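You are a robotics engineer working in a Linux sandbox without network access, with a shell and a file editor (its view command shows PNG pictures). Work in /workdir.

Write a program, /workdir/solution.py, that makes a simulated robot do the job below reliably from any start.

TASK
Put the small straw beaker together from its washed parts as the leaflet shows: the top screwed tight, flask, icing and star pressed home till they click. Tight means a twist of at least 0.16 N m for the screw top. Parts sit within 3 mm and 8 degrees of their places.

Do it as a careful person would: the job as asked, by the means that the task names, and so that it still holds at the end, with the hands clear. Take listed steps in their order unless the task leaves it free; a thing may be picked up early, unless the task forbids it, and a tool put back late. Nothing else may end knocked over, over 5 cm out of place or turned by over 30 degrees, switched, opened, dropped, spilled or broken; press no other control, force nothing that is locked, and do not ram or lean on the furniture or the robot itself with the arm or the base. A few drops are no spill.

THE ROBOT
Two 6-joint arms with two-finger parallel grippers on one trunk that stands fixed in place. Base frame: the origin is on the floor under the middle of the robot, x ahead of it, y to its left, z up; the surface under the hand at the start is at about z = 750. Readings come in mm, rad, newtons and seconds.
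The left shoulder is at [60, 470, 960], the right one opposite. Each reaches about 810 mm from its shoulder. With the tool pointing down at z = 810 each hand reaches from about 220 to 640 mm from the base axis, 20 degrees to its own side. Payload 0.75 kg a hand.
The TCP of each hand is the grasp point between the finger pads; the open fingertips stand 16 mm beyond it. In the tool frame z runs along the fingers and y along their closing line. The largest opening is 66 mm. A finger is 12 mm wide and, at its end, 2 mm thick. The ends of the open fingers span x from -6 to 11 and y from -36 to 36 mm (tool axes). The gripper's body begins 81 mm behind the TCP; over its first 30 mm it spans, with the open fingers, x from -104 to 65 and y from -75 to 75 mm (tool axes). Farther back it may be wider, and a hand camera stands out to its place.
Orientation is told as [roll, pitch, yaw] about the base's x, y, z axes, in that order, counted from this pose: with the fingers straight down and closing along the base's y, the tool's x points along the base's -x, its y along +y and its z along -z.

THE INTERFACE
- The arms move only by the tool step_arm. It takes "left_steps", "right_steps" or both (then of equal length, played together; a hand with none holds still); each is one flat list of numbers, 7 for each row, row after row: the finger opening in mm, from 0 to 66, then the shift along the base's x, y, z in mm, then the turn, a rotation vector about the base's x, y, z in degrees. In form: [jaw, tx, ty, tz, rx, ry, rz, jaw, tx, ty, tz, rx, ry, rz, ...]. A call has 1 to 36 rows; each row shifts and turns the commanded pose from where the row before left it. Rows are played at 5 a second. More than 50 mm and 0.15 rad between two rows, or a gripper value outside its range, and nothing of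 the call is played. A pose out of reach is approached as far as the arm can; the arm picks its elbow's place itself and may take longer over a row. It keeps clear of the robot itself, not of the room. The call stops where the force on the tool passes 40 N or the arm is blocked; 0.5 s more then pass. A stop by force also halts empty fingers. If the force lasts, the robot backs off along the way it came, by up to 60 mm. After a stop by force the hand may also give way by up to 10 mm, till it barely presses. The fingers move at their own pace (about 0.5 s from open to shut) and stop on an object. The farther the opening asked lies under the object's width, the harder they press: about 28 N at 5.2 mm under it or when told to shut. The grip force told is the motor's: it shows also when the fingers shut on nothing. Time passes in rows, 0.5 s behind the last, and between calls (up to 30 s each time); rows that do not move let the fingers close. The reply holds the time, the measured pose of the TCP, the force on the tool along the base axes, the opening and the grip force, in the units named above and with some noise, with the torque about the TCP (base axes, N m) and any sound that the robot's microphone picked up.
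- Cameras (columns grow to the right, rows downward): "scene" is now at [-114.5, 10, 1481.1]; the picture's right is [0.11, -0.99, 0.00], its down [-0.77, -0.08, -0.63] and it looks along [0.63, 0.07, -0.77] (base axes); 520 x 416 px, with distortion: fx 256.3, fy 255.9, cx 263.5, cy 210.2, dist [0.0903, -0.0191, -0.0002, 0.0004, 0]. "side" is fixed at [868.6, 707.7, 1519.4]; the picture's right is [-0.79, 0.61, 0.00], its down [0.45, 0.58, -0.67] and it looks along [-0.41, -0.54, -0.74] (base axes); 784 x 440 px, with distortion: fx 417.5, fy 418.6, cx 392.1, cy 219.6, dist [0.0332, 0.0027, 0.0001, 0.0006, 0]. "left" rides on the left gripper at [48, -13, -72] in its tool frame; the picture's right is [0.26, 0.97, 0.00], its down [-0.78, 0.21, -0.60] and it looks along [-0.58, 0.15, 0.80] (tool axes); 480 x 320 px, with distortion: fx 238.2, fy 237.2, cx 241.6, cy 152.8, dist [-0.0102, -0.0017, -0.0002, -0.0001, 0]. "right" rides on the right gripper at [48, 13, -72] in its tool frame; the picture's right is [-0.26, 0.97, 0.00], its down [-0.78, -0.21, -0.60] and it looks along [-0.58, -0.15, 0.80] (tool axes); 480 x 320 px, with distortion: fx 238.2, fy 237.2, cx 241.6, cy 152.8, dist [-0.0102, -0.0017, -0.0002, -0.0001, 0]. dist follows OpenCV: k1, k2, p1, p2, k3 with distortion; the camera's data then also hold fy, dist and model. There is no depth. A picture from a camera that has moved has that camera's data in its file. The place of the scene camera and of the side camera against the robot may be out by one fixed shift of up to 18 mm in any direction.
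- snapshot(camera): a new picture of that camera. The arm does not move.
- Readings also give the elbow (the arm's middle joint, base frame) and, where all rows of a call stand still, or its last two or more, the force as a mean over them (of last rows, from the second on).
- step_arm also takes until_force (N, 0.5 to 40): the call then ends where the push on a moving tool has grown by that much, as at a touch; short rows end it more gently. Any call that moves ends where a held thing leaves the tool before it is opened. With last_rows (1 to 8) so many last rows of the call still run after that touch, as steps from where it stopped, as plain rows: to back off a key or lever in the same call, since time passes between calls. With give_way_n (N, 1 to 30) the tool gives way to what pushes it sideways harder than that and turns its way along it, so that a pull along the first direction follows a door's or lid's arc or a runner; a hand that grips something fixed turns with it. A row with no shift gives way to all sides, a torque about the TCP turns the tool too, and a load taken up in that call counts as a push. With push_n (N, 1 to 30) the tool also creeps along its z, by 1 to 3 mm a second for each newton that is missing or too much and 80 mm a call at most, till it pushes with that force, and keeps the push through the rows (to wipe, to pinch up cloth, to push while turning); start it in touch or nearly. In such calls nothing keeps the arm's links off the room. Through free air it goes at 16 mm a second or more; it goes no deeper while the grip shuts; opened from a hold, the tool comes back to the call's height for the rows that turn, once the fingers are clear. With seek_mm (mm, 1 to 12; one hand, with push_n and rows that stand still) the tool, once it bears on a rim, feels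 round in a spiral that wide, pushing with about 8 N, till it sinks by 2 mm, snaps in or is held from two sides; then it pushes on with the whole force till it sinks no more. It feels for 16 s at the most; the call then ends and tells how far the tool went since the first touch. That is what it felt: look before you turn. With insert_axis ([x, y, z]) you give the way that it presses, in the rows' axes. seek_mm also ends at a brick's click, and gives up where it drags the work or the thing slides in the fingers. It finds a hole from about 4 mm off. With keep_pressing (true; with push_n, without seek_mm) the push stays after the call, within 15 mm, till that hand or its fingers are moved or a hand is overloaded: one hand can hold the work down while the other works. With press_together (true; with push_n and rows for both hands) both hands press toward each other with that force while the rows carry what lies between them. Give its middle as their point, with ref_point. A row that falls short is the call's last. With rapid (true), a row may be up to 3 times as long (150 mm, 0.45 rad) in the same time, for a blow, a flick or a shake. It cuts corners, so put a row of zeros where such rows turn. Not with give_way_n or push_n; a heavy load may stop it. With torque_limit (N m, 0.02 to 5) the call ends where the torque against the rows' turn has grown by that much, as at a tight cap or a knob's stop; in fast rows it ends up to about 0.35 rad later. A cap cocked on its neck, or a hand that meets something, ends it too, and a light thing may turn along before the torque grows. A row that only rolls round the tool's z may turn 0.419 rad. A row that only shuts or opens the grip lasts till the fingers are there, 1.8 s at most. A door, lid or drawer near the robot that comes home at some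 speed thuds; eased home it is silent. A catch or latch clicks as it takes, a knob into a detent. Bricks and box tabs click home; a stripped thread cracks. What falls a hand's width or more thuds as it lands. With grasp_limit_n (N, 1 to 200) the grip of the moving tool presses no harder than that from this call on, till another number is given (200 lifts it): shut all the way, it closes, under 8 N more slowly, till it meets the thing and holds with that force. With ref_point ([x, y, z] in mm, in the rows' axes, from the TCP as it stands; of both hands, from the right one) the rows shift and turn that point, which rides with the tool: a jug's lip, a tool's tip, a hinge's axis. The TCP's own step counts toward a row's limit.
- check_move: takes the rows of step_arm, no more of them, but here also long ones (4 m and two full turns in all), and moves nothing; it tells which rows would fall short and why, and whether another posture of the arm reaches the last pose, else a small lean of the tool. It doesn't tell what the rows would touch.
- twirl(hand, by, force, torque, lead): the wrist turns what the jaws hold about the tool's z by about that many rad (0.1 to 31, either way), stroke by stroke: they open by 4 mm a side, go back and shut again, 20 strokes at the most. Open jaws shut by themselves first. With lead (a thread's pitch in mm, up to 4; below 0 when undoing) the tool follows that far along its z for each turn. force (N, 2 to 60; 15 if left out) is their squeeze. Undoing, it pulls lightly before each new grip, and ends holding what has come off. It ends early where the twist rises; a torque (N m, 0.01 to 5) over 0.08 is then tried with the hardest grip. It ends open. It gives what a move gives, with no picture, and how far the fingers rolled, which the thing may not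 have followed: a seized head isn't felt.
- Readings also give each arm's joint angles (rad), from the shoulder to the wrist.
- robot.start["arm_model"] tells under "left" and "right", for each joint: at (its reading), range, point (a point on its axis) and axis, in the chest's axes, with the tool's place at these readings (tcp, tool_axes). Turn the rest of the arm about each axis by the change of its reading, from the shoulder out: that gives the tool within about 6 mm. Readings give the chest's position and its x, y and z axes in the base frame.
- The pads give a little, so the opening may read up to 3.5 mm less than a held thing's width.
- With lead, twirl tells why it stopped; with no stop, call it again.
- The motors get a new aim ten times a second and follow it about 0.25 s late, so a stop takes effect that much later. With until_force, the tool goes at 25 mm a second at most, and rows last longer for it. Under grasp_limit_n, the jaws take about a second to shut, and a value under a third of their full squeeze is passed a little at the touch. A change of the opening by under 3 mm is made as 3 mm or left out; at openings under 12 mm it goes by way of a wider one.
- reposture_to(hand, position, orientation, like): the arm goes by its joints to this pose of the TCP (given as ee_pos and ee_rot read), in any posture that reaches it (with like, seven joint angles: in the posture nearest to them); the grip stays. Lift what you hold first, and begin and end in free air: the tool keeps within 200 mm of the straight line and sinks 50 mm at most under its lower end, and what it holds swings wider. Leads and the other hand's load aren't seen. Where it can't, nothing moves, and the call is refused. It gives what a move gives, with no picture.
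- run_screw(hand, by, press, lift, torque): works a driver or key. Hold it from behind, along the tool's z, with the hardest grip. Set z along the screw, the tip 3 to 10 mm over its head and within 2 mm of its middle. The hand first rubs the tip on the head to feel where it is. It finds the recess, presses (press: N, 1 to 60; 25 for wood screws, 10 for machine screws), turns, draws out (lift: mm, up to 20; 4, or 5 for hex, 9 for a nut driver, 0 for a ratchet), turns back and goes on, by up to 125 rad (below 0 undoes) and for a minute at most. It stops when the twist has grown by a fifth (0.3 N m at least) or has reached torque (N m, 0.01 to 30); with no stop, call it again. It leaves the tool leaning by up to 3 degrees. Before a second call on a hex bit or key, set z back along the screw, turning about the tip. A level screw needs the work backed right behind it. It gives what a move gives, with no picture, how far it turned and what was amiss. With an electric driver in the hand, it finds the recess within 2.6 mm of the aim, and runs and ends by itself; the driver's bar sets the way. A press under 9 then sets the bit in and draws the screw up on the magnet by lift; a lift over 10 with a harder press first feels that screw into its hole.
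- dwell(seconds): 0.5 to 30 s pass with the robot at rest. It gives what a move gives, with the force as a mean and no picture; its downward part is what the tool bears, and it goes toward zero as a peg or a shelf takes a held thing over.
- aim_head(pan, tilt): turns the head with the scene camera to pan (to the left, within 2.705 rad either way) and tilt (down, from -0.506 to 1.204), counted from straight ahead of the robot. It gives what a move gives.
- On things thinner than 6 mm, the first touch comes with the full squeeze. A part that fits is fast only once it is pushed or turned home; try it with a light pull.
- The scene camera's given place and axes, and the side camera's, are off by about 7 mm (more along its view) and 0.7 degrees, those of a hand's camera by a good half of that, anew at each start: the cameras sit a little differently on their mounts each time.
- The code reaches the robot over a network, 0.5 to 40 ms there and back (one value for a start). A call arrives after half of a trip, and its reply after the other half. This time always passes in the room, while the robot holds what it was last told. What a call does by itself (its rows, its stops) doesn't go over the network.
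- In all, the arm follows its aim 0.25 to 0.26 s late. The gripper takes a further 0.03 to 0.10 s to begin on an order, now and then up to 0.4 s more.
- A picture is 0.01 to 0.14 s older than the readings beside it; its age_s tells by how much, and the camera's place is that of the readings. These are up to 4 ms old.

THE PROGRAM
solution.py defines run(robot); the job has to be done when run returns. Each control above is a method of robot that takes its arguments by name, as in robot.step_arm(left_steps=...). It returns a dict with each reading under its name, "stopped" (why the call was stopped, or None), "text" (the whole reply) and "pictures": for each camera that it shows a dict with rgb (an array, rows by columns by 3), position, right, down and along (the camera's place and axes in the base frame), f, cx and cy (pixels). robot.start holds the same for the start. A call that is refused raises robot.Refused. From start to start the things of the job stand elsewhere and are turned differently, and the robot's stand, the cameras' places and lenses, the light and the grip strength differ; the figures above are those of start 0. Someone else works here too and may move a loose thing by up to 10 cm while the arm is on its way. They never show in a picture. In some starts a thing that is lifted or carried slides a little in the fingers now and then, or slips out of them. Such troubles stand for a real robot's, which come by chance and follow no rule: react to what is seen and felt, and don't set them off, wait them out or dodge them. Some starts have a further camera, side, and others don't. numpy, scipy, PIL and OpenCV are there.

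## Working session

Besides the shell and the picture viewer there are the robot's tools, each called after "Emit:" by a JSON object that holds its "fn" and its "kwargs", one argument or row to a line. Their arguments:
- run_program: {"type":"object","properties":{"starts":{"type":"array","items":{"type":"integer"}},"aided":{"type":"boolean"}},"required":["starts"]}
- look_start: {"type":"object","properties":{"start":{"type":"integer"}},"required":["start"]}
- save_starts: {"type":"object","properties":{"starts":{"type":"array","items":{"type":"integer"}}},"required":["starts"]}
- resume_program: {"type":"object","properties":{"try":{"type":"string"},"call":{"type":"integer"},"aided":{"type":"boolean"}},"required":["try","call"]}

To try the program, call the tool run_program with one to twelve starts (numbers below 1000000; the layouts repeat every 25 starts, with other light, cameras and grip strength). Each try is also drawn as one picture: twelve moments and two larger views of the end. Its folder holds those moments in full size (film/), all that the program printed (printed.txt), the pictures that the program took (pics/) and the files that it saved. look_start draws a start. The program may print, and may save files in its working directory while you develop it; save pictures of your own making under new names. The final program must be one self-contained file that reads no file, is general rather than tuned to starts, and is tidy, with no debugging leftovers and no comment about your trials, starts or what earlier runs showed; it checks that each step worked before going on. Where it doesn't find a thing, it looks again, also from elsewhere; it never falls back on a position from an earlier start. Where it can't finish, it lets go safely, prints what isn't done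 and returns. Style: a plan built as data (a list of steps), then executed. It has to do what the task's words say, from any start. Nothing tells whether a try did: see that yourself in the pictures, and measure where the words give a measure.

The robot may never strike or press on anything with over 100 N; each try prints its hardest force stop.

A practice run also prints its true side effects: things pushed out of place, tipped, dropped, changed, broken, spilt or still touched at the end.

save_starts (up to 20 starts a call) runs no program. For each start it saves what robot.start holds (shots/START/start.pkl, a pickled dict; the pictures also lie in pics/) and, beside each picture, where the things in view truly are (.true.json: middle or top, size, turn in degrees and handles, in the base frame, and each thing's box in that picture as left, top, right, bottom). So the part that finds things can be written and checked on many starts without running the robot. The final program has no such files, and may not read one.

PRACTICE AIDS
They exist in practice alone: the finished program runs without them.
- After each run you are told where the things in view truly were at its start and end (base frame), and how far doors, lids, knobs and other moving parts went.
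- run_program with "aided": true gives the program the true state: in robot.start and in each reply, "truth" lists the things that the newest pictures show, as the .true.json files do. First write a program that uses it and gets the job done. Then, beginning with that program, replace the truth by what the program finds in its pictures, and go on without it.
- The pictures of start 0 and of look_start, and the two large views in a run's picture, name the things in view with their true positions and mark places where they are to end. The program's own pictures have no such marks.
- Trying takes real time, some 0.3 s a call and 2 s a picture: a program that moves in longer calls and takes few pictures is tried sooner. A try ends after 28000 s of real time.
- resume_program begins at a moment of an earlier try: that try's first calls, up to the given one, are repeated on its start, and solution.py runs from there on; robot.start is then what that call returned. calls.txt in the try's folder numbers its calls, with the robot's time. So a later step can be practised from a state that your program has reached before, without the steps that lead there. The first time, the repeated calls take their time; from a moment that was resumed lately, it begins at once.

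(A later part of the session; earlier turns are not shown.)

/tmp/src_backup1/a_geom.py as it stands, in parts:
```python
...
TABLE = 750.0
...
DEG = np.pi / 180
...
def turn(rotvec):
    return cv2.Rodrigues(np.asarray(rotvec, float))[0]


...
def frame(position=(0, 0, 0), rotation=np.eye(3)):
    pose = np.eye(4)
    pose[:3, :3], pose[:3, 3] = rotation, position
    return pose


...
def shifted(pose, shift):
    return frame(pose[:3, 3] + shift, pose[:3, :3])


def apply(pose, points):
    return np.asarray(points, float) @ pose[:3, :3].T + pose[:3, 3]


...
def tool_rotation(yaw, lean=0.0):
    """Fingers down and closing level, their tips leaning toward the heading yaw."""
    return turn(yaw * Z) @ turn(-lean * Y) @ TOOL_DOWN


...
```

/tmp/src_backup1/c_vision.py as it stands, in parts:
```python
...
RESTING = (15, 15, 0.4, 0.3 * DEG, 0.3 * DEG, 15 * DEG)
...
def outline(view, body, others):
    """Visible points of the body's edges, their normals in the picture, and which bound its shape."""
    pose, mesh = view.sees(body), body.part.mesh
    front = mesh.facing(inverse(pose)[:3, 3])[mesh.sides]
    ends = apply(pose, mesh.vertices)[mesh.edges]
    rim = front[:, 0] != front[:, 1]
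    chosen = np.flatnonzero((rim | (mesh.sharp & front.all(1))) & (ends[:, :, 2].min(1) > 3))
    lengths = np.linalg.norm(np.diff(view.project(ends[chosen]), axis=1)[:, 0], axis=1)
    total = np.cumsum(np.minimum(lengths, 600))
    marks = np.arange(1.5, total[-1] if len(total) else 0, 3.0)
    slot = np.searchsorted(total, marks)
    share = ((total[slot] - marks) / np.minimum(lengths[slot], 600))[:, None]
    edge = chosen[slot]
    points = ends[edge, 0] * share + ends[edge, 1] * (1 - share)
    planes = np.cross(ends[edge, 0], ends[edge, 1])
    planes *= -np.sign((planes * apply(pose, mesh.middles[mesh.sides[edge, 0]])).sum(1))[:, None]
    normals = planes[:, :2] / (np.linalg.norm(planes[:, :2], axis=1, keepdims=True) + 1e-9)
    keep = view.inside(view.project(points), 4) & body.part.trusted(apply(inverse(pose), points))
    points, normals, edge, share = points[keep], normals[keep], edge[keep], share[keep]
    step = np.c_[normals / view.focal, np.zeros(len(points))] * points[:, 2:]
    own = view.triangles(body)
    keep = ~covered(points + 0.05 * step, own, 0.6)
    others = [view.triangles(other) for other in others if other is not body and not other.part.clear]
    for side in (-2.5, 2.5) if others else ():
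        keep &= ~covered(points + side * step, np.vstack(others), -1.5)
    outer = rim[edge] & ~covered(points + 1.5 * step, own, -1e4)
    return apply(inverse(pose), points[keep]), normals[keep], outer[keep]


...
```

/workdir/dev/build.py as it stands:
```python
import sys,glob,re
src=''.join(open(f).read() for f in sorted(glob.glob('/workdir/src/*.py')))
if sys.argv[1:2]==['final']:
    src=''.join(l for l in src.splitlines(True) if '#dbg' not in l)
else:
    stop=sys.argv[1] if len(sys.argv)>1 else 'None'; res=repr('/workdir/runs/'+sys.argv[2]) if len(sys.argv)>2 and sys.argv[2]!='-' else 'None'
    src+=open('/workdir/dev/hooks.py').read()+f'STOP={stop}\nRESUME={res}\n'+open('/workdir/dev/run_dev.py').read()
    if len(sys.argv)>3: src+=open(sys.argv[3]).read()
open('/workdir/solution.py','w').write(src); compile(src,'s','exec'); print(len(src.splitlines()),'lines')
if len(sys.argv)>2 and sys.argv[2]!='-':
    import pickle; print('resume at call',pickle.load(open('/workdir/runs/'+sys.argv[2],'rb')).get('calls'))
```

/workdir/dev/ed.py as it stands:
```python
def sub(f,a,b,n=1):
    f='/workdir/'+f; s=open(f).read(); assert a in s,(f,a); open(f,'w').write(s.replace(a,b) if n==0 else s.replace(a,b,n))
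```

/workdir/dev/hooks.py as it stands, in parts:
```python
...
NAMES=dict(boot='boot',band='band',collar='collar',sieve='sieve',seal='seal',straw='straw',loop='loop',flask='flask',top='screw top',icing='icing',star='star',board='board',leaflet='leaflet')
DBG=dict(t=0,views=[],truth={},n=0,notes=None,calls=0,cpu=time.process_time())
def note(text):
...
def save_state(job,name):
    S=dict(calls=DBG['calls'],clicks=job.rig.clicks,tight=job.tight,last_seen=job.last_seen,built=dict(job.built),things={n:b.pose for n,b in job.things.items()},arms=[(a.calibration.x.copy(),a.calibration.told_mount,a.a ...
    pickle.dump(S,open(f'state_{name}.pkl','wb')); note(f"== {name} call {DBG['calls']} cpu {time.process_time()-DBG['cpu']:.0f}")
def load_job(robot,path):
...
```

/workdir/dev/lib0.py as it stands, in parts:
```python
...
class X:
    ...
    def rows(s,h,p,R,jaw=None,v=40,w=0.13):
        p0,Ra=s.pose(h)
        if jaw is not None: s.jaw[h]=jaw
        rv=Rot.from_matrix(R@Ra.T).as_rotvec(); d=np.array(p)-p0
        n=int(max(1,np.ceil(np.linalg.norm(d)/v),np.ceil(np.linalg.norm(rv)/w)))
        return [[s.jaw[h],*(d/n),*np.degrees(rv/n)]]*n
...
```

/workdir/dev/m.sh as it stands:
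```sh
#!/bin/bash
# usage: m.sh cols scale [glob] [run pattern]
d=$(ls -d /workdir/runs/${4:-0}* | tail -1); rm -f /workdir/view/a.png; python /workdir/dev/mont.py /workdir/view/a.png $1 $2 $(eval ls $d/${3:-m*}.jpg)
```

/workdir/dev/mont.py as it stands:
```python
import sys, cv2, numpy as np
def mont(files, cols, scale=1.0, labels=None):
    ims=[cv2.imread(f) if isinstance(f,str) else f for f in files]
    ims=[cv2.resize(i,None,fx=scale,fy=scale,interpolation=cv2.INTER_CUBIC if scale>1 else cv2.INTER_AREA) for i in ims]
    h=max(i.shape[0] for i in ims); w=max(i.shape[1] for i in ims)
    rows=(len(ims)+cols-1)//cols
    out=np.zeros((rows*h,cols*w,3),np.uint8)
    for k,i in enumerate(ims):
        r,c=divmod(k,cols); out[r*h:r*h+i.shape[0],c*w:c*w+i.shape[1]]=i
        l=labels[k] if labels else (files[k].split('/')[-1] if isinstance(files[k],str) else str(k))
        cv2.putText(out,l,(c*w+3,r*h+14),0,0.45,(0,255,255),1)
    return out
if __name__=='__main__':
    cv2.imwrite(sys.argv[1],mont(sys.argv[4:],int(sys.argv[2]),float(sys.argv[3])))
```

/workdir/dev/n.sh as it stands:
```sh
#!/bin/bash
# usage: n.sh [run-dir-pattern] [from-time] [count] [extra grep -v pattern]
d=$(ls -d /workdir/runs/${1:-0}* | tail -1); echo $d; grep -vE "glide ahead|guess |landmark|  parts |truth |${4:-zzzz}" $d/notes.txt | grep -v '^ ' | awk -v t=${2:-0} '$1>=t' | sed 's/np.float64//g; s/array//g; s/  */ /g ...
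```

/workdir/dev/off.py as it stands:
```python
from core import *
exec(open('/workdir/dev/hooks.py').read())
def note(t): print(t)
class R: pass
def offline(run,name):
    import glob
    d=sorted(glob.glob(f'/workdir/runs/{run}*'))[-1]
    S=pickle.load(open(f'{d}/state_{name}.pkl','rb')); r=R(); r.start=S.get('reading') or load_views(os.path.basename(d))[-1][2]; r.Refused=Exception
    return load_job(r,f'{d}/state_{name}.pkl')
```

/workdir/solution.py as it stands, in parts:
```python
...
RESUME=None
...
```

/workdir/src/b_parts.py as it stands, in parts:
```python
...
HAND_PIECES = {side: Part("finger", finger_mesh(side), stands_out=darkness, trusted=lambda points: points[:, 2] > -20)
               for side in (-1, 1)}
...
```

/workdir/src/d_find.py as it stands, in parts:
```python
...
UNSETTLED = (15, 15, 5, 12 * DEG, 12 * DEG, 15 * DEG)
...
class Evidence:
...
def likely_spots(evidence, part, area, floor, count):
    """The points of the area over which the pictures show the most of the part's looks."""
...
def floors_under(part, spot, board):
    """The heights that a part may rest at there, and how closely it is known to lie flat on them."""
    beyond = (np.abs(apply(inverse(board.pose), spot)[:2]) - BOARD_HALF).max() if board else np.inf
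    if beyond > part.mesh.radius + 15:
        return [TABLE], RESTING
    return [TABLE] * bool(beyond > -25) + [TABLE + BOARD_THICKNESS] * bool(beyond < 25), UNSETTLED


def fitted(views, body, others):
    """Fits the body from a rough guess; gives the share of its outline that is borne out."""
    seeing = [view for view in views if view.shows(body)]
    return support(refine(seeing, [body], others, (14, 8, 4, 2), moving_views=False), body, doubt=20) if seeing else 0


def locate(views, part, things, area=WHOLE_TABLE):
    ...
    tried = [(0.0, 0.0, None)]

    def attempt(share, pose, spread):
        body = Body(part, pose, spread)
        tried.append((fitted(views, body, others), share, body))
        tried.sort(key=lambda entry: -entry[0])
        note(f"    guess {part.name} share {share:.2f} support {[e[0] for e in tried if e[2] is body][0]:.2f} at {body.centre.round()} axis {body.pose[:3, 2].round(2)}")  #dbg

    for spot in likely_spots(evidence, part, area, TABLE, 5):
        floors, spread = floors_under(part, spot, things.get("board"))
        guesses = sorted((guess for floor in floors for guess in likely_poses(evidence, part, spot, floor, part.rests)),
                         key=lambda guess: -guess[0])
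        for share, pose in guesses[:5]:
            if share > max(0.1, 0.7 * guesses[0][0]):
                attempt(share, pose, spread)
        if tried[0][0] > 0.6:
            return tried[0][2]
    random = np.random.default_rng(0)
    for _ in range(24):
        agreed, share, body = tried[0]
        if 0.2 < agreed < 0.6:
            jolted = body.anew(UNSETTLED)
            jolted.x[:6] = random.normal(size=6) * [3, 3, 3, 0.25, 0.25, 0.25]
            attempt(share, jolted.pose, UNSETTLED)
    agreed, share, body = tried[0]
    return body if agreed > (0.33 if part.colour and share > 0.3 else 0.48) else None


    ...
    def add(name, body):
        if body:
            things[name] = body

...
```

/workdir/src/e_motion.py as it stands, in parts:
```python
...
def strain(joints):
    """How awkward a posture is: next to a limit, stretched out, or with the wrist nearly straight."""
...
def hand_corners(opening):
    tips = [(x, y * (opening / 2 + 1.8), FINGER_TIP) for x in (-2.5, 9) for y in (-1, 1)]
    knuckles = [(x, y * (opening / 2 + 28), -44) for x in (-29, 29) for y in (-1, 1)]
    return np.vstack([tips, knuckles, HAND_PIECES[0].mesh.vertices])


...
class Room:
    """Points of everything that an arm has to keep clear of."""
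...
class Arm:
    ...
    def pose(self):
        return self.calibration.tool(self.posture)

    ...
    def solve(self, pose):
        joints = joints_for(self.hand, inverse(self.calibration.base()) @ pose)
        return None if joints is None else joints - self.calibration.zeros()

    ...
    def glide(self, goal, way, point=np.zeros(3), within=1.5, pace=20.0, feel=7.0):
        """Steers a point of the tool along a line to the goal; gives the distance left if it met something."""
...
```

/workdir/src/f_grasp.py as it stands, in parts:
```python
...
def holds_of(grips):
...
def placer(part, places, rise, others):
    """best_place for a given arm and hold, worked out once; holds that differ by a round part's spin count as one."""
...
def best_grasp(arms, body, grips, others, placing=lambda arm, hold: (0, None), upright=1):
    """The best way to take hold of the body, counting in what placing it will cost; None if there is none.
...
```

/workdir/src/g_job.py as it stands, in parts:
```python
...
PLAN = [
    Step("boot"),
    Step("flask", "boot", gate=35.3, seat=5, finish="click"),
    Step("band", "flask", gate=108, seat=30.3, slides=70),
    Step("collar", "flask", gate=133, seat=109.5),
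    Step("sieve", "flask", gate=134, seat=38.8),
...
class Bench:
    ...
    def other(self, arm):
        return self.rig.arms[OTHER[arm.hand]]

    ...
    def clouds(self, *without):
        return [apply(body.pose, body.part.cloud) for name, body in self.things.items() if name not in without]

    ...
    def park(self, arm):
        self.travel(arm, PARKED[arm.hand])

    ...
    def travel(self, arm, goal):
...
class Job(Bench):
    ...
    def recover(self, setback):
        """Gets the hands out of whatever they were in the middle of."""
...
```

```bash
cd /workdir; dev/n.sh 038_start104 194 80 " boot at"
```

```text
/workdir/runs/038_start104
194 m028 0.62 flask at [299.8 26.8 753.7] tilt 0.6 d [ 0.5 -0. -2.2] [-0.5 0.7 -1.9] sq 0.00 true-est [-6.2 -3.3 1.8] tilt 0
194 m028 0.75 flask at [300. 27.5 756.9] tilt 0.3 d [ 0.7 0.2 -6.9] [-0.1 0.6 -0.6] sq 0.00 true-est [-6.3 -3.5 -1.4] tilt 0
194 misfit flask [1.1 0.2 0.3 0. ] closer look 0.75
194 == band call 141 cpu 36
194 pick band left cost 0.8 direct True lean 0 open 27 tool z [-0. -0. -1.] q [ 32. 12. 135. -2. 35. -24.]
200 m029 0.00 band at [276.8 314.1 750.1] tilt 0.1 d [0. 0. 0.] [0. 0. 0.] sq 0.00 true-est [-5.8 -4.2 0.1] tilt 0
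211 shut 2.9 force 18.3 at ((-1.72), ([ 2.16, -1.52 , -0.00]))
214 m030 0.97 band at [276.2 313.4 793.4] tilt 0.2 d [ 0. 0. -0.] [-0. 0. -0.] sq 0.00 true-est [-7.3 -2.5 -1.2] tilt 0
232 m033 0.94 band at [298.8 29. 904. ] tilt 0.5 d [-0. 0.1 0.1] [-0.2 -0.1 0.1] sq 0.00 true-est [-6.8 -2.8 -1.8] tilt 1
232 m033 0.76 flask at [300.3 27.1 756.3] tilt 0.3 d [ 0.1 -0.4 0. ] [ 0.1 -0. -0.7] sq 0.00 true-est [-6.7 -3. -0.8] tilt 0
253 band attempt 0: 3.4 of 7.7 left; [0.4 0.3 0. ]
259 m036 0.37 band at [301.2 25.2 790.9] tilt 1.1 d [-0.9 0.3 1.7] [ 0.6 -0.2 3.1] sq -0.00 true-est [-5.9 -1.1 -5.7] tilt 0
259 m036 0.59 flask at [302.4 25.3 755.6] tilt 0.5 d [ 0.2 -0.1 0.1] [-0. -0. -0.1] sq -0.00 true-est [-6.8 -1.6 -0.1] tilt 0
259 misfit band [5. 0.9 0.8 0. ]
274 m038 0.47 band at [301. 25.6 786.1] tilt 0.5 d [0.1 0.5 0.5] [ 0.5 0.7 -0.8] sq 0.00 true-est [-6. -1.5 -0.9] tilt 0
274 m038 0.60 flask at [301.1 25.5 754.7] tilt 0.3 d [ 0.1 0.2 -0.6] [-0. -0.1 1. ] sq 0.00 true-est [-5.8 -1.5 0.8] tilt 0
274 m038 0.45 band at [300.5 25.8 786.4] tilt 1.0 d [ 0.2 0.5 -7.5] [ 1. -0.1 2.7] sq -0.00 true-est [-5.3 -1.6 -1.2] tilt 0
274 m038 0.63 flask at [300.6 25.1 755.2] tilt 0.5 d [ 0.2 -0.1 -0.3] [-0.1 -0. 0.3] sq -0.00 true-est [-5.2 -1.4 0.3] tilt 0
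274 m038 0.23 band at [300.4 25.7 797.4] tilt 0.2 d [ 0.5 0.9 -4.3] [0.2 0.5 0.8] sq -0.00 true-est [ -5.4 -1.7 -12.2] tilt 0
274 m038 0.65 flask at [300.7 25. 755.2] tilt 0.5 d [ 0.4 0.1 -0.2] [-0. -0. 0.6] sq -0.00 true-est [-5.2 -1.3 0.3] tilt 0
274 m038 0.15 band at [300.3 25.2 807.4] tilt 0.7 d [ 0.6 0.5 -2.3] [-0.3 0.5 0. ] sq 0.00 true-est [ -5.3 -1.3 -22.2] tilt 0
274 m038 0.63 flask at [300.5 24.8 755.2] tilt 0.5 d [ 0.3 0.1 -0.1] [-0. 0. 0.8] sq -0.00 true-est [-5.1 -1.2 0.3] tilt 0
274 m038 0.11 band at [300.4 25.4 813.6] tilt 1.4 d [ 0.5 0.8 -4. ] [-0.6 -0.3 1.1] sq -0.00 true-est [ -5.1 -1.6 -28.4] tilt 0
274 m038 0.61 flask at [300.4 24.7 755.2] tilt 0.5 d [ 0.2 -0. -0.1] [-0. 0. 0.5] sq 0.00 true-est [-5. -1.1 0.3] tilt 0
274 m038 0.06 band at [300.2 25.1 819.6] tilt 1.5 d [ 0.2 0.9 -5.9] [-0.6 -0.5 -0.5] sq -0.00 true-est [ -4.8 -1.4 -34.4] tilt 0
274 m038 0.55 flask at [300.4 24.5 755.2] tilt 0.4 d [0.1 0. 0. ] [0. 0. 0.6] sq 0.00 true-est [-5. -0.8 0.3] tilt 0
274 m038 0.01 band at [298.2 24.8 835.9] tilt 0.4 d [-1.1 0.4 2.4] [-0.1 0.9 -0.3] sq 0.00 true-est [ -3.3 -0.9 -50.7] tilt 0
274 m038 0.56 flask at [300.4 24.1 755.2] tilt 0.5 d [ 0.1 -0.2 0. ] [-0. 0. -0.2] sq 0.00 true-est [-4.9 -0.5 0.3] tilt 0
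274 m038 0.01 band at [300.1 24.9 838.8] tilt 1.4 d [ 0.4 0.4 -2.6] [ 0.3 -0.6 0.1] sq -0.00 true-est [ -4.7 -0.9 -53.6] tilt 0
274 m038 0.57 flask at [300.4 24.1 755.2] tilt 0.6 d [ 0.1 -0.2 0. ] [-0. 0. -0.3] sq -0.00 true-est [-4.9 -0.5 0.3] tilt 0
274 m038 0.01 band at [298.5 24.9 849.4] tilt 0.7 d [-0.8 0.6 0. ] [ 0. 0.1 -0.4] sq 0.00 true-est [ -3.3 -1. -64.2] tilt 0
274 m038 0.54 flask at [300.4 23.9 755.1] tilt 0.5 d [ 0.1 -0.2 0. ] [-0. 0. -0.6] sq -0.00 true-est [-4.9 -0.3 0.4] tilt 0
274 m038 0.01 band at [298. 24.9 857.6] tilt 0.4 d [-1.5 0.4 0.1] [-0.1 0.3 -0.2] sq 0.00 true-est [ -3. -0.9 -72.4] tilt 0
274 m038 0.54 flask at [300.6 24.5 755.3] tilt 0.2 d [ 0.4 -0.2 0. ] [-0. 0. -0.4] sq -0.00 true-est [-5.4 -0.6 0.2] tilt 0
274 m038 0.00 band at [299.5 24.6 865.5] tilt 1.3 d [ 0.2 -0.8 -0.6] [-1. 1.3 0.1] sq 0.00 true-est [ -4.7 -0.8 -80.3] tilt 0
274 m038 0.49 flask at [300.4 26.1 755.7] tilt 0.1 d [ 0.2 0.1 -0. ] [-0. 0. -0.9] sq -0.00 true-est [-5.3 -2.1 -0.2] tilt 0
274 misfit band [1.2 0.1 0.6 0. ] closer look 0.47
274 == collar call 208 cpu 45
274 pick collar right cost 2.3 direct True lean 30 open 66.0 tool z [ 0.27 0.42 -0.87] q [ 22. 51. 61. 22. 48. -51.]
282 m039 0.23 collar at [ 627.4 -187.3 808.4] tilt 0.2 d [-0.9 -1.7 -0.2] [-0.3 -0.1 -0.6] sq 0.00 true-est [-7.4 1.4 -0.1] tilt 0
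294 shut 54.7 force 14.6 at ((0.13), ([-0.55, -0.05, -0.12]))
297 m040 0.68 collar at [ 626.8 -184.6 850.4] tilt 1.3 d [ 0.3 0. -0.4] [0.2 0.4 0.3] sq -0.00 true-est [-7.2 -0.5 -2.1] tilt 1
320 m043 0.71 collar at [299. 25.5 901.3] tilt 0.5 d [-0.2 -0.2 0.5] [ 0.1 -0.5 -0.7] sq -0.00 true-est [-6. -0.7 -5. ] tilt 1
320 m043 0.38 band at [300.6 23.6 787.1] tilt 0.6 d [ 0. -0.2 0.5] [0. 0. 0.6] sq -0.00 true-est [-5.7 0.5 -1.9] tilt 0
338 met at 3.7 push 10.0 free 1.5
338 collar attempt 0: 2.6 of 23.5 left; [ 0.2 -1.8 0. ]
345 m046 0.50 collar at [300.2 24.9 868.4] tilt 0.5 d [-1.5 -1.2 1.1] [-0.2 0.3 0.2] sq -0.00 true-est [-5.2 -1.2 -5.2] tilt 0
345 m046 0.35 band at [301.7 25. 786.1] tilt 0.3 d [0.1 0.2 0.1] [0. 0. 0.] sq -0.00 true-est [-6.7 -1. -0.9] tilt 0
345 misfit collar [3.2 1.8 0.3 0. ]
358 m048 0.60 collar at [301.3 26.6 866. ] tilt 0.4 d [0.2 0.5 1.1] [0.6 0.4 0.7] sq -0.00 true-est [-6.2 -2.7 -2.7] tilt 0
358 m048 0.48 band at [300.9 26.7 785.9] tilt 0.2 d [ 0.2 0.2 -0.3] [-0. 0. 1.3] sq -0.00 true-est [-5.9 -2.7 -0.7] tilt 0
358 m048 0.61 collar at [301.3 26.6 866.1] tilt 0.4 d [ 0.3 0.5 -6.9] [0.6 0.4 0.7] sq -0.00 true-est [-6.2 -2.7 -2.8] tilt 0
358 m048 0.47 band at [300.9 26.7 785.9] tilt 0.2 d [ 0.2 0.2 -0.3] [-0. 0. 1.1] sq -0.00 true-est [-5.9 -2.7 -0.7] tilt 0
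358 m048 0.12 collar at [298. 26.8 874.3] tilt 1.7 d [-2.7 1. -6.7] [ 1.9 -0.1 2.2] sq -0.00 true-est [ -3.2 -3.5 -11. ] tilt 0
358 m048 0.45 band at [300.8 27. 786. ] tilt 0.2 d [ 0.2 0.2 -0.3] [-0.1 0. 0.6] sq -0.00 true-est [-5.9 -3. -0.8] tilt 0
358 m048 0.05 collar at [300.3 26.8 886.4] tilt 2.1 d [-0.6 -0.6 -2.7] [-1.8 0.7 0.8] sq -0.00 true-est [ -5.1 -1.9 -23.1] tilt 0
358 m048 0.46 band at [300.8 27. 786. ] tilt 0.1 d [ 0.2 0.3 -0.3] [-0.1 0. 1.3] sq 0.00 true-est [-5.8 -3. -0.8] tilt 0
358 misfit collar [0.2 0.5 0.2 0. ] closer look 0.61
358 == sieve call 278 cpu 51
358 pick sieve left cost 0.7 direct True lean 10 open 65 tool z [ 0.17 -0.02 -0.99] q [ 14. 7. 124. -4. 42. 3.]
364 m049 0.00 sieve at [405.7 400.2 749.9] tilt 0.2 d [0. 0. 0.] [0. 0. 0.] sq 0.00 true-est [-6.9 -4. 0.6] tilt 0
364 pick sieve left cost 2.5 direct True lean 50 open 65 tool z [-0.41 0.01 -0.91] q [ 9. 43. 81. 1. 82. 5.]
368 m050 0.00 sieve at [365.5 396.8 755.4] tilt 73.9 d [ 0.6 -0.7 0. ] [-0. -0.1 1.4] sq -0.00 true-est [-15. -3.1 31.6] tilt 0
368 pick sieve left cost 1.1 direct True lean 20 open 65 tool z [-0.5 0.39 -0.77] q [ 21. 44. 83. -13. 93. -24.]
372 m051 0.00 sieve at [348. 447.5 742.4] tilt 59.4 d [ 0.1 0.4 -0. ] [ 0.1 0. -1.3] sq 0.00 true-est [ 18.5 -22.5 32.9] tilt 0
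372 pick sieve left cost 0.9 direct True lean 10 open 65 tool z [ 0.13 -0.19 -0.97] q [ 1. 4. 130. 15. 42. 100.]
380 m052 0.00 sieve at [404.8 398.5 752. ] tilt 23.0 d [0. 0. 0.] [0. 0. 0.] sq 0.00 true-est [ 4.3 -19.4 2.5] tilt 0
380 SETBACK sieve: the sieve is not found where it was seen
380 == setback286 call 286 cpu 58
382 pick sieve left cost 0.7 direct True lean 10 open 65 tool z [ 0.17 -0.03 -0.98] q [ 13. 7. 124. -3. 42. -0.]
387 m053 0.00 sieve at [406.6 399.8 750. ] tilt 0.0 d [0. 0. 0.] [0. 0. 0.] sq 0.00 true-est [-7.6 -3.8 0.5] tilt 0
397 shut 40.0 force 11.4 at ((-0.40), ([-2.34, 0.00, -0.25]))
402 m054 0.87 sieve at [409.7 398.2 795.3] tilt 1.0 d [ 0. -0. -0.] [-0. 0. -0.1] sq -0.00 true-est [-8.1 -3.8 -0.8] tilt 1
421 m057 0.78 sieve at [300.4 28.1 904.8] tilt 0.6 d [ 0.4 0. -0.3] [-0.1 0.4 0.4] sq 0.00 true-est [-6.7 -2.7 -0.3] tilt 0
421 m057 0.65 collar at [301.3 27.1 866.2] tilt 0.3 d [ 0.3 -0.1 0.5] [ 0. 0. -0.1] sq -0.00 true-est [-6.2 -3. -2.9] tilt 0
442 met at 4.9 push 8.0 free 1.2
442 sieve attempt 0: 3.9 of 95.2 left; [-0.9 0.5 0. ]
449 m060 0.50 sieve at [300.3 26.7 795.8] tilt 0.9 d [-1.9 1.5 -4.8] [ 0.1 0.8 -0.2] sq 0.00 true-est [-5.8 -2.2 -1.2] tilt 0
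449 m060 0.56 collar at [301.9 26. 867.4] tilt 0.1 d [-0.3 0.5 0.4] [-0. 0. 0.] sq 0.00 true-est [-6.8 -1.9 -4.1] tilt 0
449 misfit sieve [-0.6 2.7 0.8 0. ]
```

```bash
cd /workdir; dev/n.sh 038_start104 449 40 " boot at" | cut -c1-150; dev/m.sh 2 0.7 "{m040_*,m050_*}" 038_start101
```

```text
/workdir/runs/038_start104
449 m060 0.50 sieve at [300.3 26.7 795.8] tilt 0.9 d [-1.9 1.5 -4.8] [ 0.1 0.8 -0.2] sq 0.00 true-est [-5.8 -2.2 -1.2] tilt 0
449 m060 0.56 collar at [301.9 26. 867.4] tilt 0.1 d [-0.3 0.5 0.4] [-0. 0. 0.] sq 0.00 true-est [-6.8 -1.9 -4.1] tilt 0
449 misfit sieve [-0.6 2.7 0.8 0. ]
463 m062 0.34 sieve at [299.7 27.7 794.2] tilt 1.1 d [-0.3 0.8 -0.7] [ 0.5 0.7 -1.4] sq -0.00 true-est [-5.3 -3. 0.3] tilt 0
463 m062 0.80 collar at [301.3 26.9 865.8] tilt 0.3 d [0.1 0.4 0.4] [ 0. 0. -0.7] sq -0.00 true-est [-6.1 -3. -2.5] tilt 0
463 m062 0.36 sieve at [299.7 27.8 794.4] tilt 1.0 d [-0.3 0.8 -8.5] [0.5 0.6 0.4] sq 0.00 true-est [-5.2 -3. 0.1] tilt 0
463 m062 0.81 collar at [301.3 26.9 865.8] tilt 0.3 d [0.1 0.4 0.4] [ 0. 0. -0.7] sq 0.00 true-est [-6.1 -3. -2.5] tilt 0
463 m062 0.07 sieve at [300.1 26.4 810.9] tilt 1.5 d [-0. -1.1 -0.1] [1.2 0.3 0.8] sq -0.00 true-est [ -5.4 -1.2 -16.4] tilt 0
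463 m062 0.81 collar at [301. 27. 865.7] tilt 0.3 d [0.1 0.3 0.3] [ 0.1 -0.1 -0.8] sq -0.00 true-est [-5.9 -3.1 -2.5] tilt 0
463 m062 0.08 sieve at [299.8 25.7 818.8] tilt 1.5 d [-0.4 -1.8 -0.2] [ 1.1 0.3 -0.1] sq 0.00 true-est [ -5.1 -0.4 -24.2] tilt 0
463 m062 0.81 collar at [301.1 26.9 865.7] tilt 0.3 d [0.1 0.3 0.3] [ 0.1 -0.1 -0.7] sq 0.00 true-est [-6. -3. -2.4] tilt 0
463 m062 0.07 sieve at [300.9 25.1 826.8] tilt 0.6 d [ 0.1 -1.5 -0.2] [ 0.1 -0.5 -0.3] sq 0.00 true-est [ -5.5 -0.7 -32.3] tilt 0
463 m062 0.80 collar at [301. 27. 865.8] tilt 0.3 d [0.1 0.3 0.3] [ 0. -0. -0.8] sq 0.00 true-est [-5.9 -3.1 -2.5] tilt 0
463 m062 0.06 sieve at [300.8 24.2 835.3] tilt 0.7 d [-0.3 -2.1 0.3] [-0.1 -0.7 -0. ] sq 0.00 true-est [ -5.2 -0. -40.8] tilt 0
463 m062 0.81 collar at [301.1 26.9 865.8] tilt 0.3 d [0.1 0.3 0.4] [ 0.1 -0. -0.8] sq 0.00 true-est [-6. -3. -2.5] tilt 0
463 m062 0.08 sieve at [300.4 25. 843. ] tilt 0.6 d [-0.2 -1.6 0.1] [ 0.3 -0.1 -0.1] sq -0.00 true-est [ -5.3 -0.5 -48.5] tilt 0
463 m062 0.79 collar at [301.1 27. 865.7] tilt 0.3 d [0.1 0.3 0.3] [ 0.1 -0. -0.8] sq -0.00 true-est [-6. -3. -2.5] tilt 0
463 m062 0.09 sieve at [300.6 24.9 850.6] tilt 0.8 d [ 0.1 -1.9 -0.4] [ 0.5 0.2 -0.3] sq -0.00 true-est [ -5.8 -0.2 -56. ] tilt 0
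463 m062 0.80 collar at [301.3 26.9 865.7] tilt 0.3 d [0.1 0.3 0.4] [ 0.1 -0. -0.7] sq 0.00 true-est [-6.2 -3. -2.4] tilt 0
463 m062 0.07 sieve at [300.5 25.3 858.5] tilt 1.4 d [-0.2 -1.9 -0.5] [ 1. -0.4 -0.2] sq -0.00 true-est [ -5.3 -0.1 -64. ] tilt 0
463 m062 0.80 collar at [301.1 27. 865.7] tilt 0.3 d [0.1 0.3 0.3] [ 0. -0. -0.8] sq -0.00 true-est [-6. -3.1 -2.5] tilt 0
463 m062 0.07 sieve at [300.3 24.2 866.9] tilt 0.4 d [-0.2 -1.5 -0. ] [-0.7 -0.1 0.3] sq -0.00 true-est [ -5.3 -0.5 -72.4] tilt 0
463 m062 0.81 collar at [301. 27. 865.8] tilt 0.3 d [0.1 0.3 0.3] [ 0.1 -0. -0.8] sq -0.00 true-est [-5.9 -3. -2.5] tilt 0
463 m062 0.07 sieve at [300.6 24.1 875.1] tilt 0.7 d [-0.6 -1.5 0.2] [-0.7 -0.6 -0.1] sq 0.00 true-est [ -5.1 -0.5 -80.6] tilt 0
463 m062 0.77 collar at [301.2 27. 865.7] tilt 0.3 d [0.1 0.3 0.3] [ 0. -0. -0.8] sq 0.00 true-est [-6.1 -3. -2.5] tilt 0
463 m062 0.11 sieve at [301.1 24.7 885.4] tilt 0.7 d [ 0.9 -0.7 2.5] [-0.9 0.3 -0.3] sq -0.00 true-est [ -6.4 -1.2 -90.9] tilt 0
463 m062 0.74 collar at [301.1 26.9 865.7] tilt 0.3 d [0.1 0.3 0.3] [ 0. -0.1 -0.8] sq -0.00 true-est [-6. -3. -2.4] tilt 0
463 m062 0.10 sieve at [301.1 24.5 885.4] tilt 0.9 d [ 1. -0.6 -5.5] [-1.1 0.3 -0.2] sq 0.00 true-est [ -6.5 -1.2 -90.9] tilt 0
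463 m062 0.72 collar at [301.1 26.9 865.8] tilt 0.3 d [0.1 0.3 0.4] [ 0. -0.1 -0.8] sq 0.00 true-est [-5.9 -3. -2.5] tilt 0
463 misfit sieve [-0.3 1.5 0.7 0. ] closer look 0.36
463 SETBACK sieve: the sieve is not seen on the beaker
463 == setback360 call 360 cpu 71
472 SETBACK sieve: the left camera finds no place to look from
472 == setback362 call 362 cpu 71
558 SETBACK sieve: the sieve is nowhere to be seen
558 == setback412 call 412 cpu 78
650 SETBACK sieve: the sieve is nowhere to be seen
650 == setback462 call 462 cpu 86
746 SETBACK sieve: the sieve is nowhere to be seen
746 == setback512 call 512 cpu 98
```

View /workdir/view/a.png

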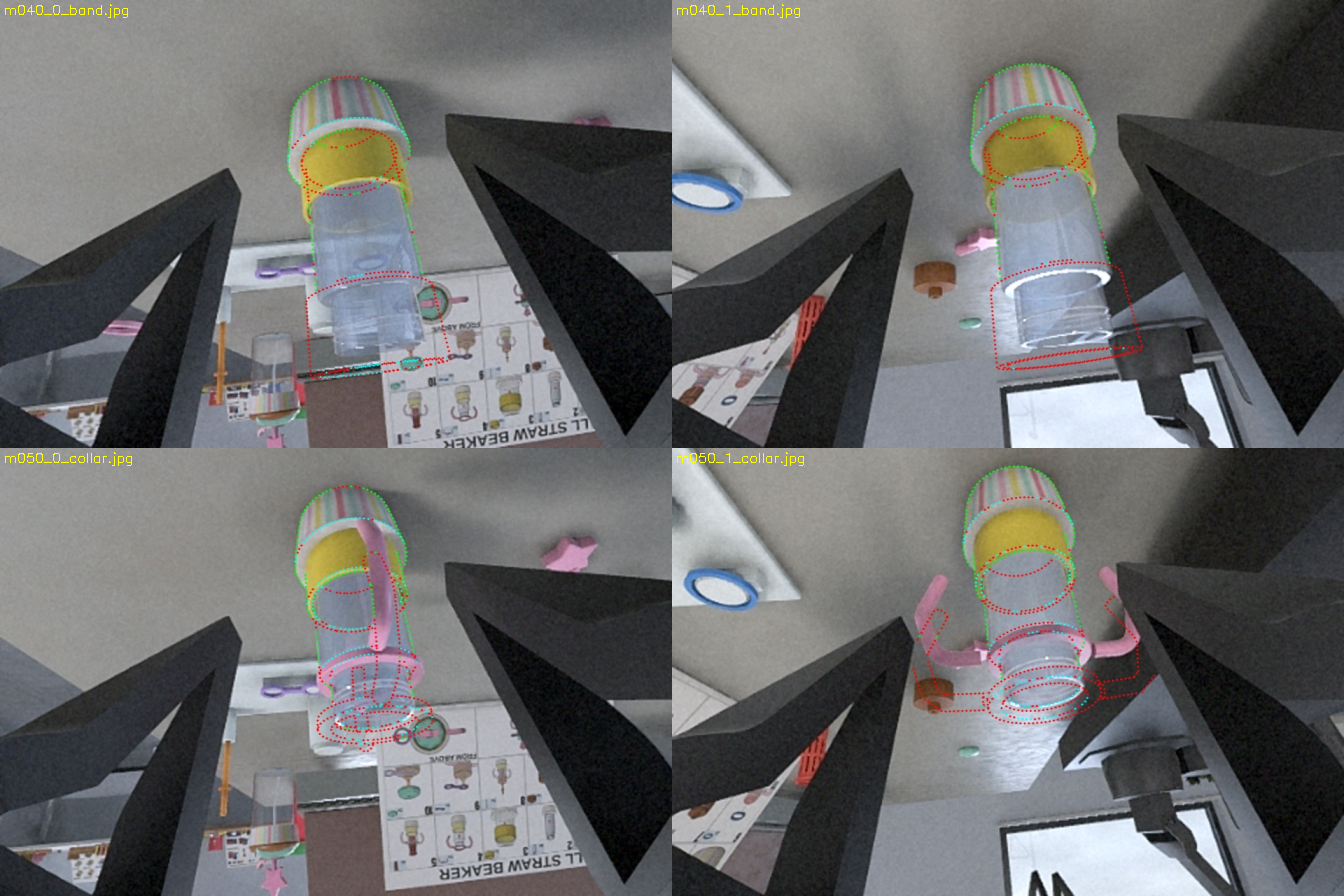

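```bash
cd /workdir; cat dev/t1.py; cat > dev/t2.py <<'E'
from off import *
import sys,time
job=offline(sys.argv[1],sys.argv[2]); st=PLAN[len(job.built)]
b=job.things[st.part]; print(b.pose.round(2)); others=job.clouds(st.part)
places,rise=job.places(st); print(places[0][1][:3,3],rise)
t=time.time()
m=best_grasp(job.arms,b,b.part.grips,others); print('grasp only',m and (m.cost,m.arm.hand,m.hold.lean),time.time()-t)
pl=placer(b.part,places,rise,others)
for a in job.arms:
    seen=set()
    for h in holds_of(b.part.grips):
        if (id(h.grip),h.lean) in seen: continue
        seen.add((id(h.grip),h.lean)); c=pl(a,h)[0]
        if c<np.inf: print(a.hand,h.grip.height,h.lean,round(c,1),end='; ')
print(time.time()-t)
E
cd dev; python t2.py 038_start101 icing; python t2.py 038_start102 flask
```

```text
from truth import *
import sys,core,collections
class Fake:
    Refused=RuntimeError
    def __init__(s,n): s.start=pickle.load(open(f'/workdir/shots/{n}/start.pkl','rb'))
def nothing(*a): pass
core.log_view=core.calibrate_mount=core.note=nothing
name=sys.argv[1]
for n in map(int,sys.argv[2:]):
    job=Job(Fake(n)); D=start_truth(n); job.things={k:Body(PARTS[k],home_of(k,t)) for k,t in D.items()}; body=job.things[name]
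    print(n,D[name]); own=apply(body.pose,body.part.cloud); print(' lowest',own[:,2].min()); others=job.clouds(name,"straw"); room,alone,whole=Room(others),Room([own]),Room([*others,own]); rows=[]
    G=[*body.part.grips,*body.part.shifting]
    for hold in holds_of(G):
        tool=body.pose@inverse(hold.pose)
        if tool[2,2]<.05 and abs(tool[2,1])<.55:
            for arm in job.arms:
                q=arm.solve(tool)
                if strain(q)<np.inf:
                    op,g=best_opening(arm,q,hold.grip.width,whole); sb=strain(arm.solve(backed_off(tool,60)))
                    ab=min(whole.gap(arm,arm.solve(backed_off(tool,d)),op) for d in (12,30,60)) if sb<np.inf else -9
                    rows.append((min(g,ab,alone.gap(arm,q,hold.grip.width+5)+1),f"  g{G.index(hold.grip)} {arm.hand} lean {hold.lean} spin {hold.spin} strain {strain(q):.1f} back {sb:.1f} alone {alone.gap(arm,q,hold.grip.width+5):.1f} gap {g:.1f} room {room.gap(arm,q,hold.grip.width):.1f} above {ab:.1f}"))
    for r in sorted(rows)[::-1][:5]: print(r[1])
[[  0.86  -0.51  -0.   385.78]
 [  0.5    0.86  -0.04 664.86]
 [  0.02   0.03   1.   748.89]
 [  0.     0.     0.     1.  ]]
[304.53  -1.36 904.54] 55.03170782837776
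grasp only None 0.6483242511749268
left 5.5 -100 0.9; left 5.5 -90 0.7; left 5.5 -80 0.6; left 5.5 -70 0.5; left 5.5 -60 0.4; left 5.5 -50 0.3; left 5.5 -40 0.3; left 5.5 -30 0.3; left 5.5 -20 0.3; left 5.5 -10 0.4; left 5.5 0 0.6; left 5.5 10 0.2; left 5.5 20 0.1; left 5.5 30 0.2; left 5.5 40 0.3; left 5.5 50 0.4; left 5.5 60 0.5; left 5.5 70 0.6; left 5.5 80 0.7; left 5.5 90 0.9; left 5.5 100 1.1; left 5.5 110 1.5; right 5.5 -100 0.9; right 5.5 -90 0.7; right 5.5 -80 0.6; right 5.5 -70 0.5; right 5.5 -60 0.4; right 5.5 -50 0.3; right 5.5 -40 0.3; right 5.5 -30 0.3; right 5.5 -20 0.3; right 5.5 -10 0.4; right 5.5 0 0.4; right 5.5 10 0.2; right 5.5 20 0.1; right 5.5 30 0.2; right 5.5 40 0.3; right 5.5 50 0.4; right 5.5 60 0.5; right 5.5 70 0.6; right 5.5 80 0.7; right 5.5 90 0.9; right 5.5 100 1.1; right 5.5 110 1.5; 2.4160730838775635
[[ -0.37   0.     0.93 699.26]
 [  0.93   0.     0.37 529.79]
 [  0.     1.    -0.   775.91]
 [  0.     0.     0.     1.  ]]
[299.98  -0.42 756.85] 46.611012566382556
grasp only None 0.2514808177947998
left 75 -70 0.6; left 75 -60 0.5; left 75 -50 0.4; left 75 -40 0.4; left 75 -30 0.3; left 75 -20 0.3; left 75 -10 0.3; left 75 0 0.2; left 75 10 0.2; left 75 20 0.2; left 75 30 0.3; left 75 40 0.4; left 75 50 0.5; left 75 60 0.6; left 75 70 0.8; left 75 80 1.0; left 75 90 1.3; left 92 -80 0.7; left 92 -70 0.6; left 92 -60 0.5; left 92 -50 0.4; left 92 -40 0.3; left 92 -30 0.3; left 92 -20 0.3; left 92 -10 0.3; left 92 0 0.3; left 92 10 0.2; left 92 20 0.2; left 92 30 0.3; left 92 40 0.4; left 92 50 0.5; left 92 60 0.6; left 92 70 0.7; left 92 80 0.9; left 92 90 1.2; left 92 100 1.6; right 75 -70 0.7; right 75 -60 0.5; right 75 -50 0.4; right 75 -40 0.3; right 75 -30 0.3; right 75 -20 0.3; right 75 -10 0.3; right 75 0 0.2; right 75 10 0.2; right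 75 20 0.2; right 75 30 0.3; right 75 40 0.4; right 75 50 0.5; right 75 60 0.6; right 75 70 0.8; right 75 80 1.0; right 75 90 1.3; right 92 -80 0.9; right 92 -70 0.6; right 92 -60 0.5; right 92 -50 0.4; right 92 -40 0.3; right 92 -30 0.3; right 92 -20 0.3; right 92 -10 0.3; right 92 0 0.2; right 92 10 0.2; right 92 20 0.2; right 92 30 0.3; right 92 40 0.4; right 92 50 0.5; right 92 60 0.6; right 92 70 0.8; right 92 80 0.9; right 92 90 1.2; right 92 100 1.7; 2.0711796283721924
```

```bash
cd /workdir; cat dev/top.py; rm -f view/a.png; python dev/top.py 3 6 23 11; python dev/t1.py star 6 23 | cut -c1-250; python dev/t1.py collar 3 | cut -c1-250
```

```text
from truth import *
from mont import mont
import sys
def topview(things,s=1.0,x0=250,x1=850,y0=-450,y1=150):
    im=np.full((int((x1-x0)*s),int((y1-y0)*s),3),60,np.uint8); pts=[]
    for n,b in things.items():
        P=apply(b.pose,b.part.mesh.cloud(1.2) if n not in('leaflet',) else b.part.cloud); c=dict(collar=(200,120,255),star=(255,0,255),straw=(0,140,255),seal=(255,100,0),loop=(200,60,140),board=(200,200,200)).get(n,(0,200,0))
        pts.append(np.c_[P,np.outer(.55+.45*np.clip((P[:,2]-750)/60,0,1),c)])
    P=np.vstack(pts); P=P[np.argsort(P[:,2])]; r=((x1-P[:,0])*s).astype(int); c=((y1-P[:,1])*s).astype(int); ok=(r>=0)&(r<im.shape[0])&(c>=0)&(c<im.shape[1]); im[r[ok],c[ok]]=P[ok,3:]
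    for R in (500,600,700): cv2.circle(im,(int((y1+470)*s),int((x1-60)*s)),int(R*s),(0,255,255),1); cv2.circle(im,(int((y1-470)*s),int((x1-60)*s)),int(R*s),(255,255,0),1)
    return im
if __name__=='__main__':
    ims=[]
    for n in map(int,sys.argv[1:]):
        D=start_truth(n); im=topview({k:Body(PARTS[k],home_of(k,t)) for k,t in D.items()},.8); cv2.putText(im,str(n),(40,30),0,1,(255,255,255),2); ims.append(im)
    cv2.imwrite('/workdir/view/a.png',mont(ims,4,1))
6 {'name': 'small star cap', 'centre': [686.0, -168.0, 757.0], 'size': [40.0, 15.0, 58.0], 'yaw': 22.0, 'tilt': 93, 'foot_top_z': [748.0, 766.0], 'box': [532, 277, 557, 297]}
 lowest 749.622800795263
  g7 right lean 130 spin 270 strain 1.5 back 0.6 alone -0.6 gap -6.0 room -6.0 above -6.0
  g13 right lean 130 spin 270 strain 1.4 back 0.6 alone 1.3 gap -6.0 room -6.0 above -6.0
23 {'name': 'small star cap', 'centre': [671.0, -137.0, 757.0], 'size': [40.0, 15.0, 58.0], 'yaw': -119.0, 'tilt': 93, 'foot_top_z': [748.0, 766.0], 'box': [567, 307, 604, 329]}
 lowest 749.622800795263
  g7 right lean -40 spin 90 strain 3.2 back 0.8 alone -1.0 gap -6.0 room -6.0 above -4.9
  g13 right lean -40 spin 90 strain 2.8 back 0.7 alone 0.6 gap -6.0 room -6.0 above -4.9
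  g6 right lean -50 spin 90 strain 1.7 back 0.6 alone -0.3 gap -7.0 room -8.8 above -9.5
  g12 right lean -50 spin 90 strain 1.5 back 0.6 alone 1.6 gap -7.4 room -9.9 above -9.9
  g13 right lean -30 spin 90 strain 3.5 back 1.0 alone -13.0 gap -13.0 room -13.0 above -6.0
3 {'name': 'handle collar', 'centre': [658.0, -155.0, 765.0], 'size': [134.0, 56.0, 67.0], 'yaw': 42.0, 'tilt': 68, 'foot_top_z': [726.0, 805.0], 'box': [355, 159, 389, 179]}
 lowest 748.8886988551434
  g2 right lean 60 spin 300 strain 0.6 back 0.3 alone 0.6 gap -1.6 room -0.8 above 0.5
  g2 right lean -60 spin 120 strain 0.8 back 0.6 alone 0.6 gap -1.6 room -1.5 above 1.2
  g2 right lean 50 spin 300 strain 1.2 back 0.5 alone 0.1 gap -1.6 room -0.6 above 0.5
  g2 right lean -50 spin 120 strain 1.3 back 0.8 alone 0.6 gap -1.6 room -0.6 above 0.5
  g2 right lean -80 spin 120 strain 0.7 back 0.5 alone 0.6 gap -2.2 room -1.3 above 4.8
```

View /workdir/view/a.png

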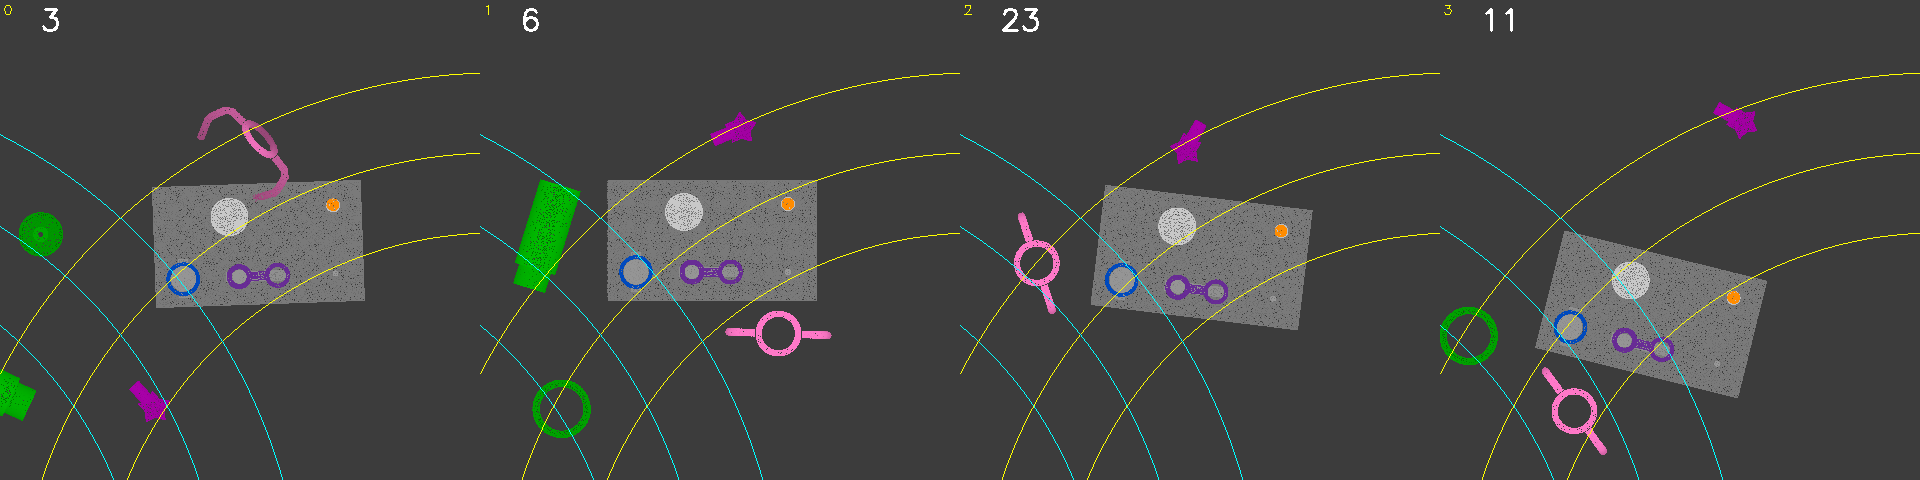

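```bash
cd /workdir/dev; cat > e1.py <<'E'
from ed import sub
sub('src/c_vision.py',"for other in others if other is not body and not other.part.clear]","for other in others if other.part is not body.part]")
sub('src/d_find.py','''    for spot in likely_spots(evidence, part, area, TABLE, 5):
        floors, spread = floors_under(part, spot, things.get("board"))''','''    for spot in likely_spots(evidence, part, area, TABLE, 5):
        floors, spreads = floors_under(part, spot, things.get("board"))''')
sub('src/d_find.py','''                attempt(share, pose, spread)
        if tried''','''                for spread in spreads:
                    attempt(share, pose, spread)
        if tried''')
sub('src/d_find.py','''        if 0.2 < agreed < 0.6:''','''        if 0.2 < agreed < 0.6 and UNSETTLED in floors_under(part, body.centre, things.get("board"))[1]:''')
sub('src/d_find.py','''        tried.append((fitted(views, body, others), share, body))''','''        tried.append((fitted(views, body, others) - 0.06 * (spread is UNSETTLED), share, body))''')
sub('src/d_find.py','''and how closely it is known to lie flat on them."""''','''and how flat it may lie on them."""''')
sub('src/d_find.py','''        return [TABLE], RESTING
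''','''        return [TABLE], [RESTING]
''')
sub('src/d_find.py','''bool(beyond < 25), UNSETTLED''','''bool(beyond < 25), [RESTING, UNSETTLED]''')
sub('dev/hooks.py','''cpu {time.process_time()-DBG['cpu']:.0f}")''','''cpu {time.process_time()-DBG['cpu']:.0f} real {time.time()-DBG['t0']:.0f}")''')
sub('dev/hooks.py','''cpu=time.process_time())''','''cpu=time.process_time(),t0=time.time())''')
E
python e1.py; cat > x_hull.py <<'E'

def run(robot):
    job=load_job(robot,RESUME); arm=job.arms[0]; job.park(job.arms[1]); rows=[]; room=Room(job.clouds())
    for roll,lean in ((0,0),(0,45),(0,55),(0,70),(0,90),(45,60),(-45,60),(90,50),(90,80),(135,50),(-135,50),(180,45),(180,65)):
        try:
            arm.jaw=48; opts=[]
            for yaw,x,y in itertools.product(range(-180,180,15),(420,500,580,660),(560,630,700)):
                R=tool_rotation(yaw*DEG,lean*DEG)@turn(roll*DEG*Z); model=(hand_corners(48)@-R[2]).max(); tool=frame((x,y,TABLE+model),R)
                s=max(strain(arm.solve(shifted(tool,h*Z))) for h in (-30,30))
                if s<np.inf: opts.append((s,yaw,x,y,tool))
            tool=next(o[4] for o in sorted(opts,key=lambda o:o[:4]) if room.tree.query(apply(o[4],HAND_PIECES[0].sparse))[0].min()>45 and room.tree.query(o[4][:3,3])[0]>80)
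            job.travel(arm,arm.solve(shifted(tool,30*Z))); arm.glide(shifted(tool,6*Z),-Z,within=3)
            left=arm.glide(shifted(tool,-50*Z),-Z,within=6,pace=3,feel=6)
            P=arm.pose; n=-P[2,:3]; rows.append((roll,lean,n,P[2,3]-TABLE)); 
            print(roll,lean,P[:2,3].round(),n.round(2),f'height {P[2,3]-TABLE:.1f} model {(hand_corners(48)@n).max():.1f} left {left:.0f}')
            arm.glide(shifted(tool,25*Z),Z,within=6,feel=20)
        except (Setback,StopIteration) as e: print(roll,lean,repr(e)); job.recover(e)
    pickle.dump(rows,open('hull.pkl','wb'))
E
cd ..; python dev/build.py None 037_start110/state_boot.pkl dev/x_hull.py
```

```text
2204 lines
resume at call 26
```

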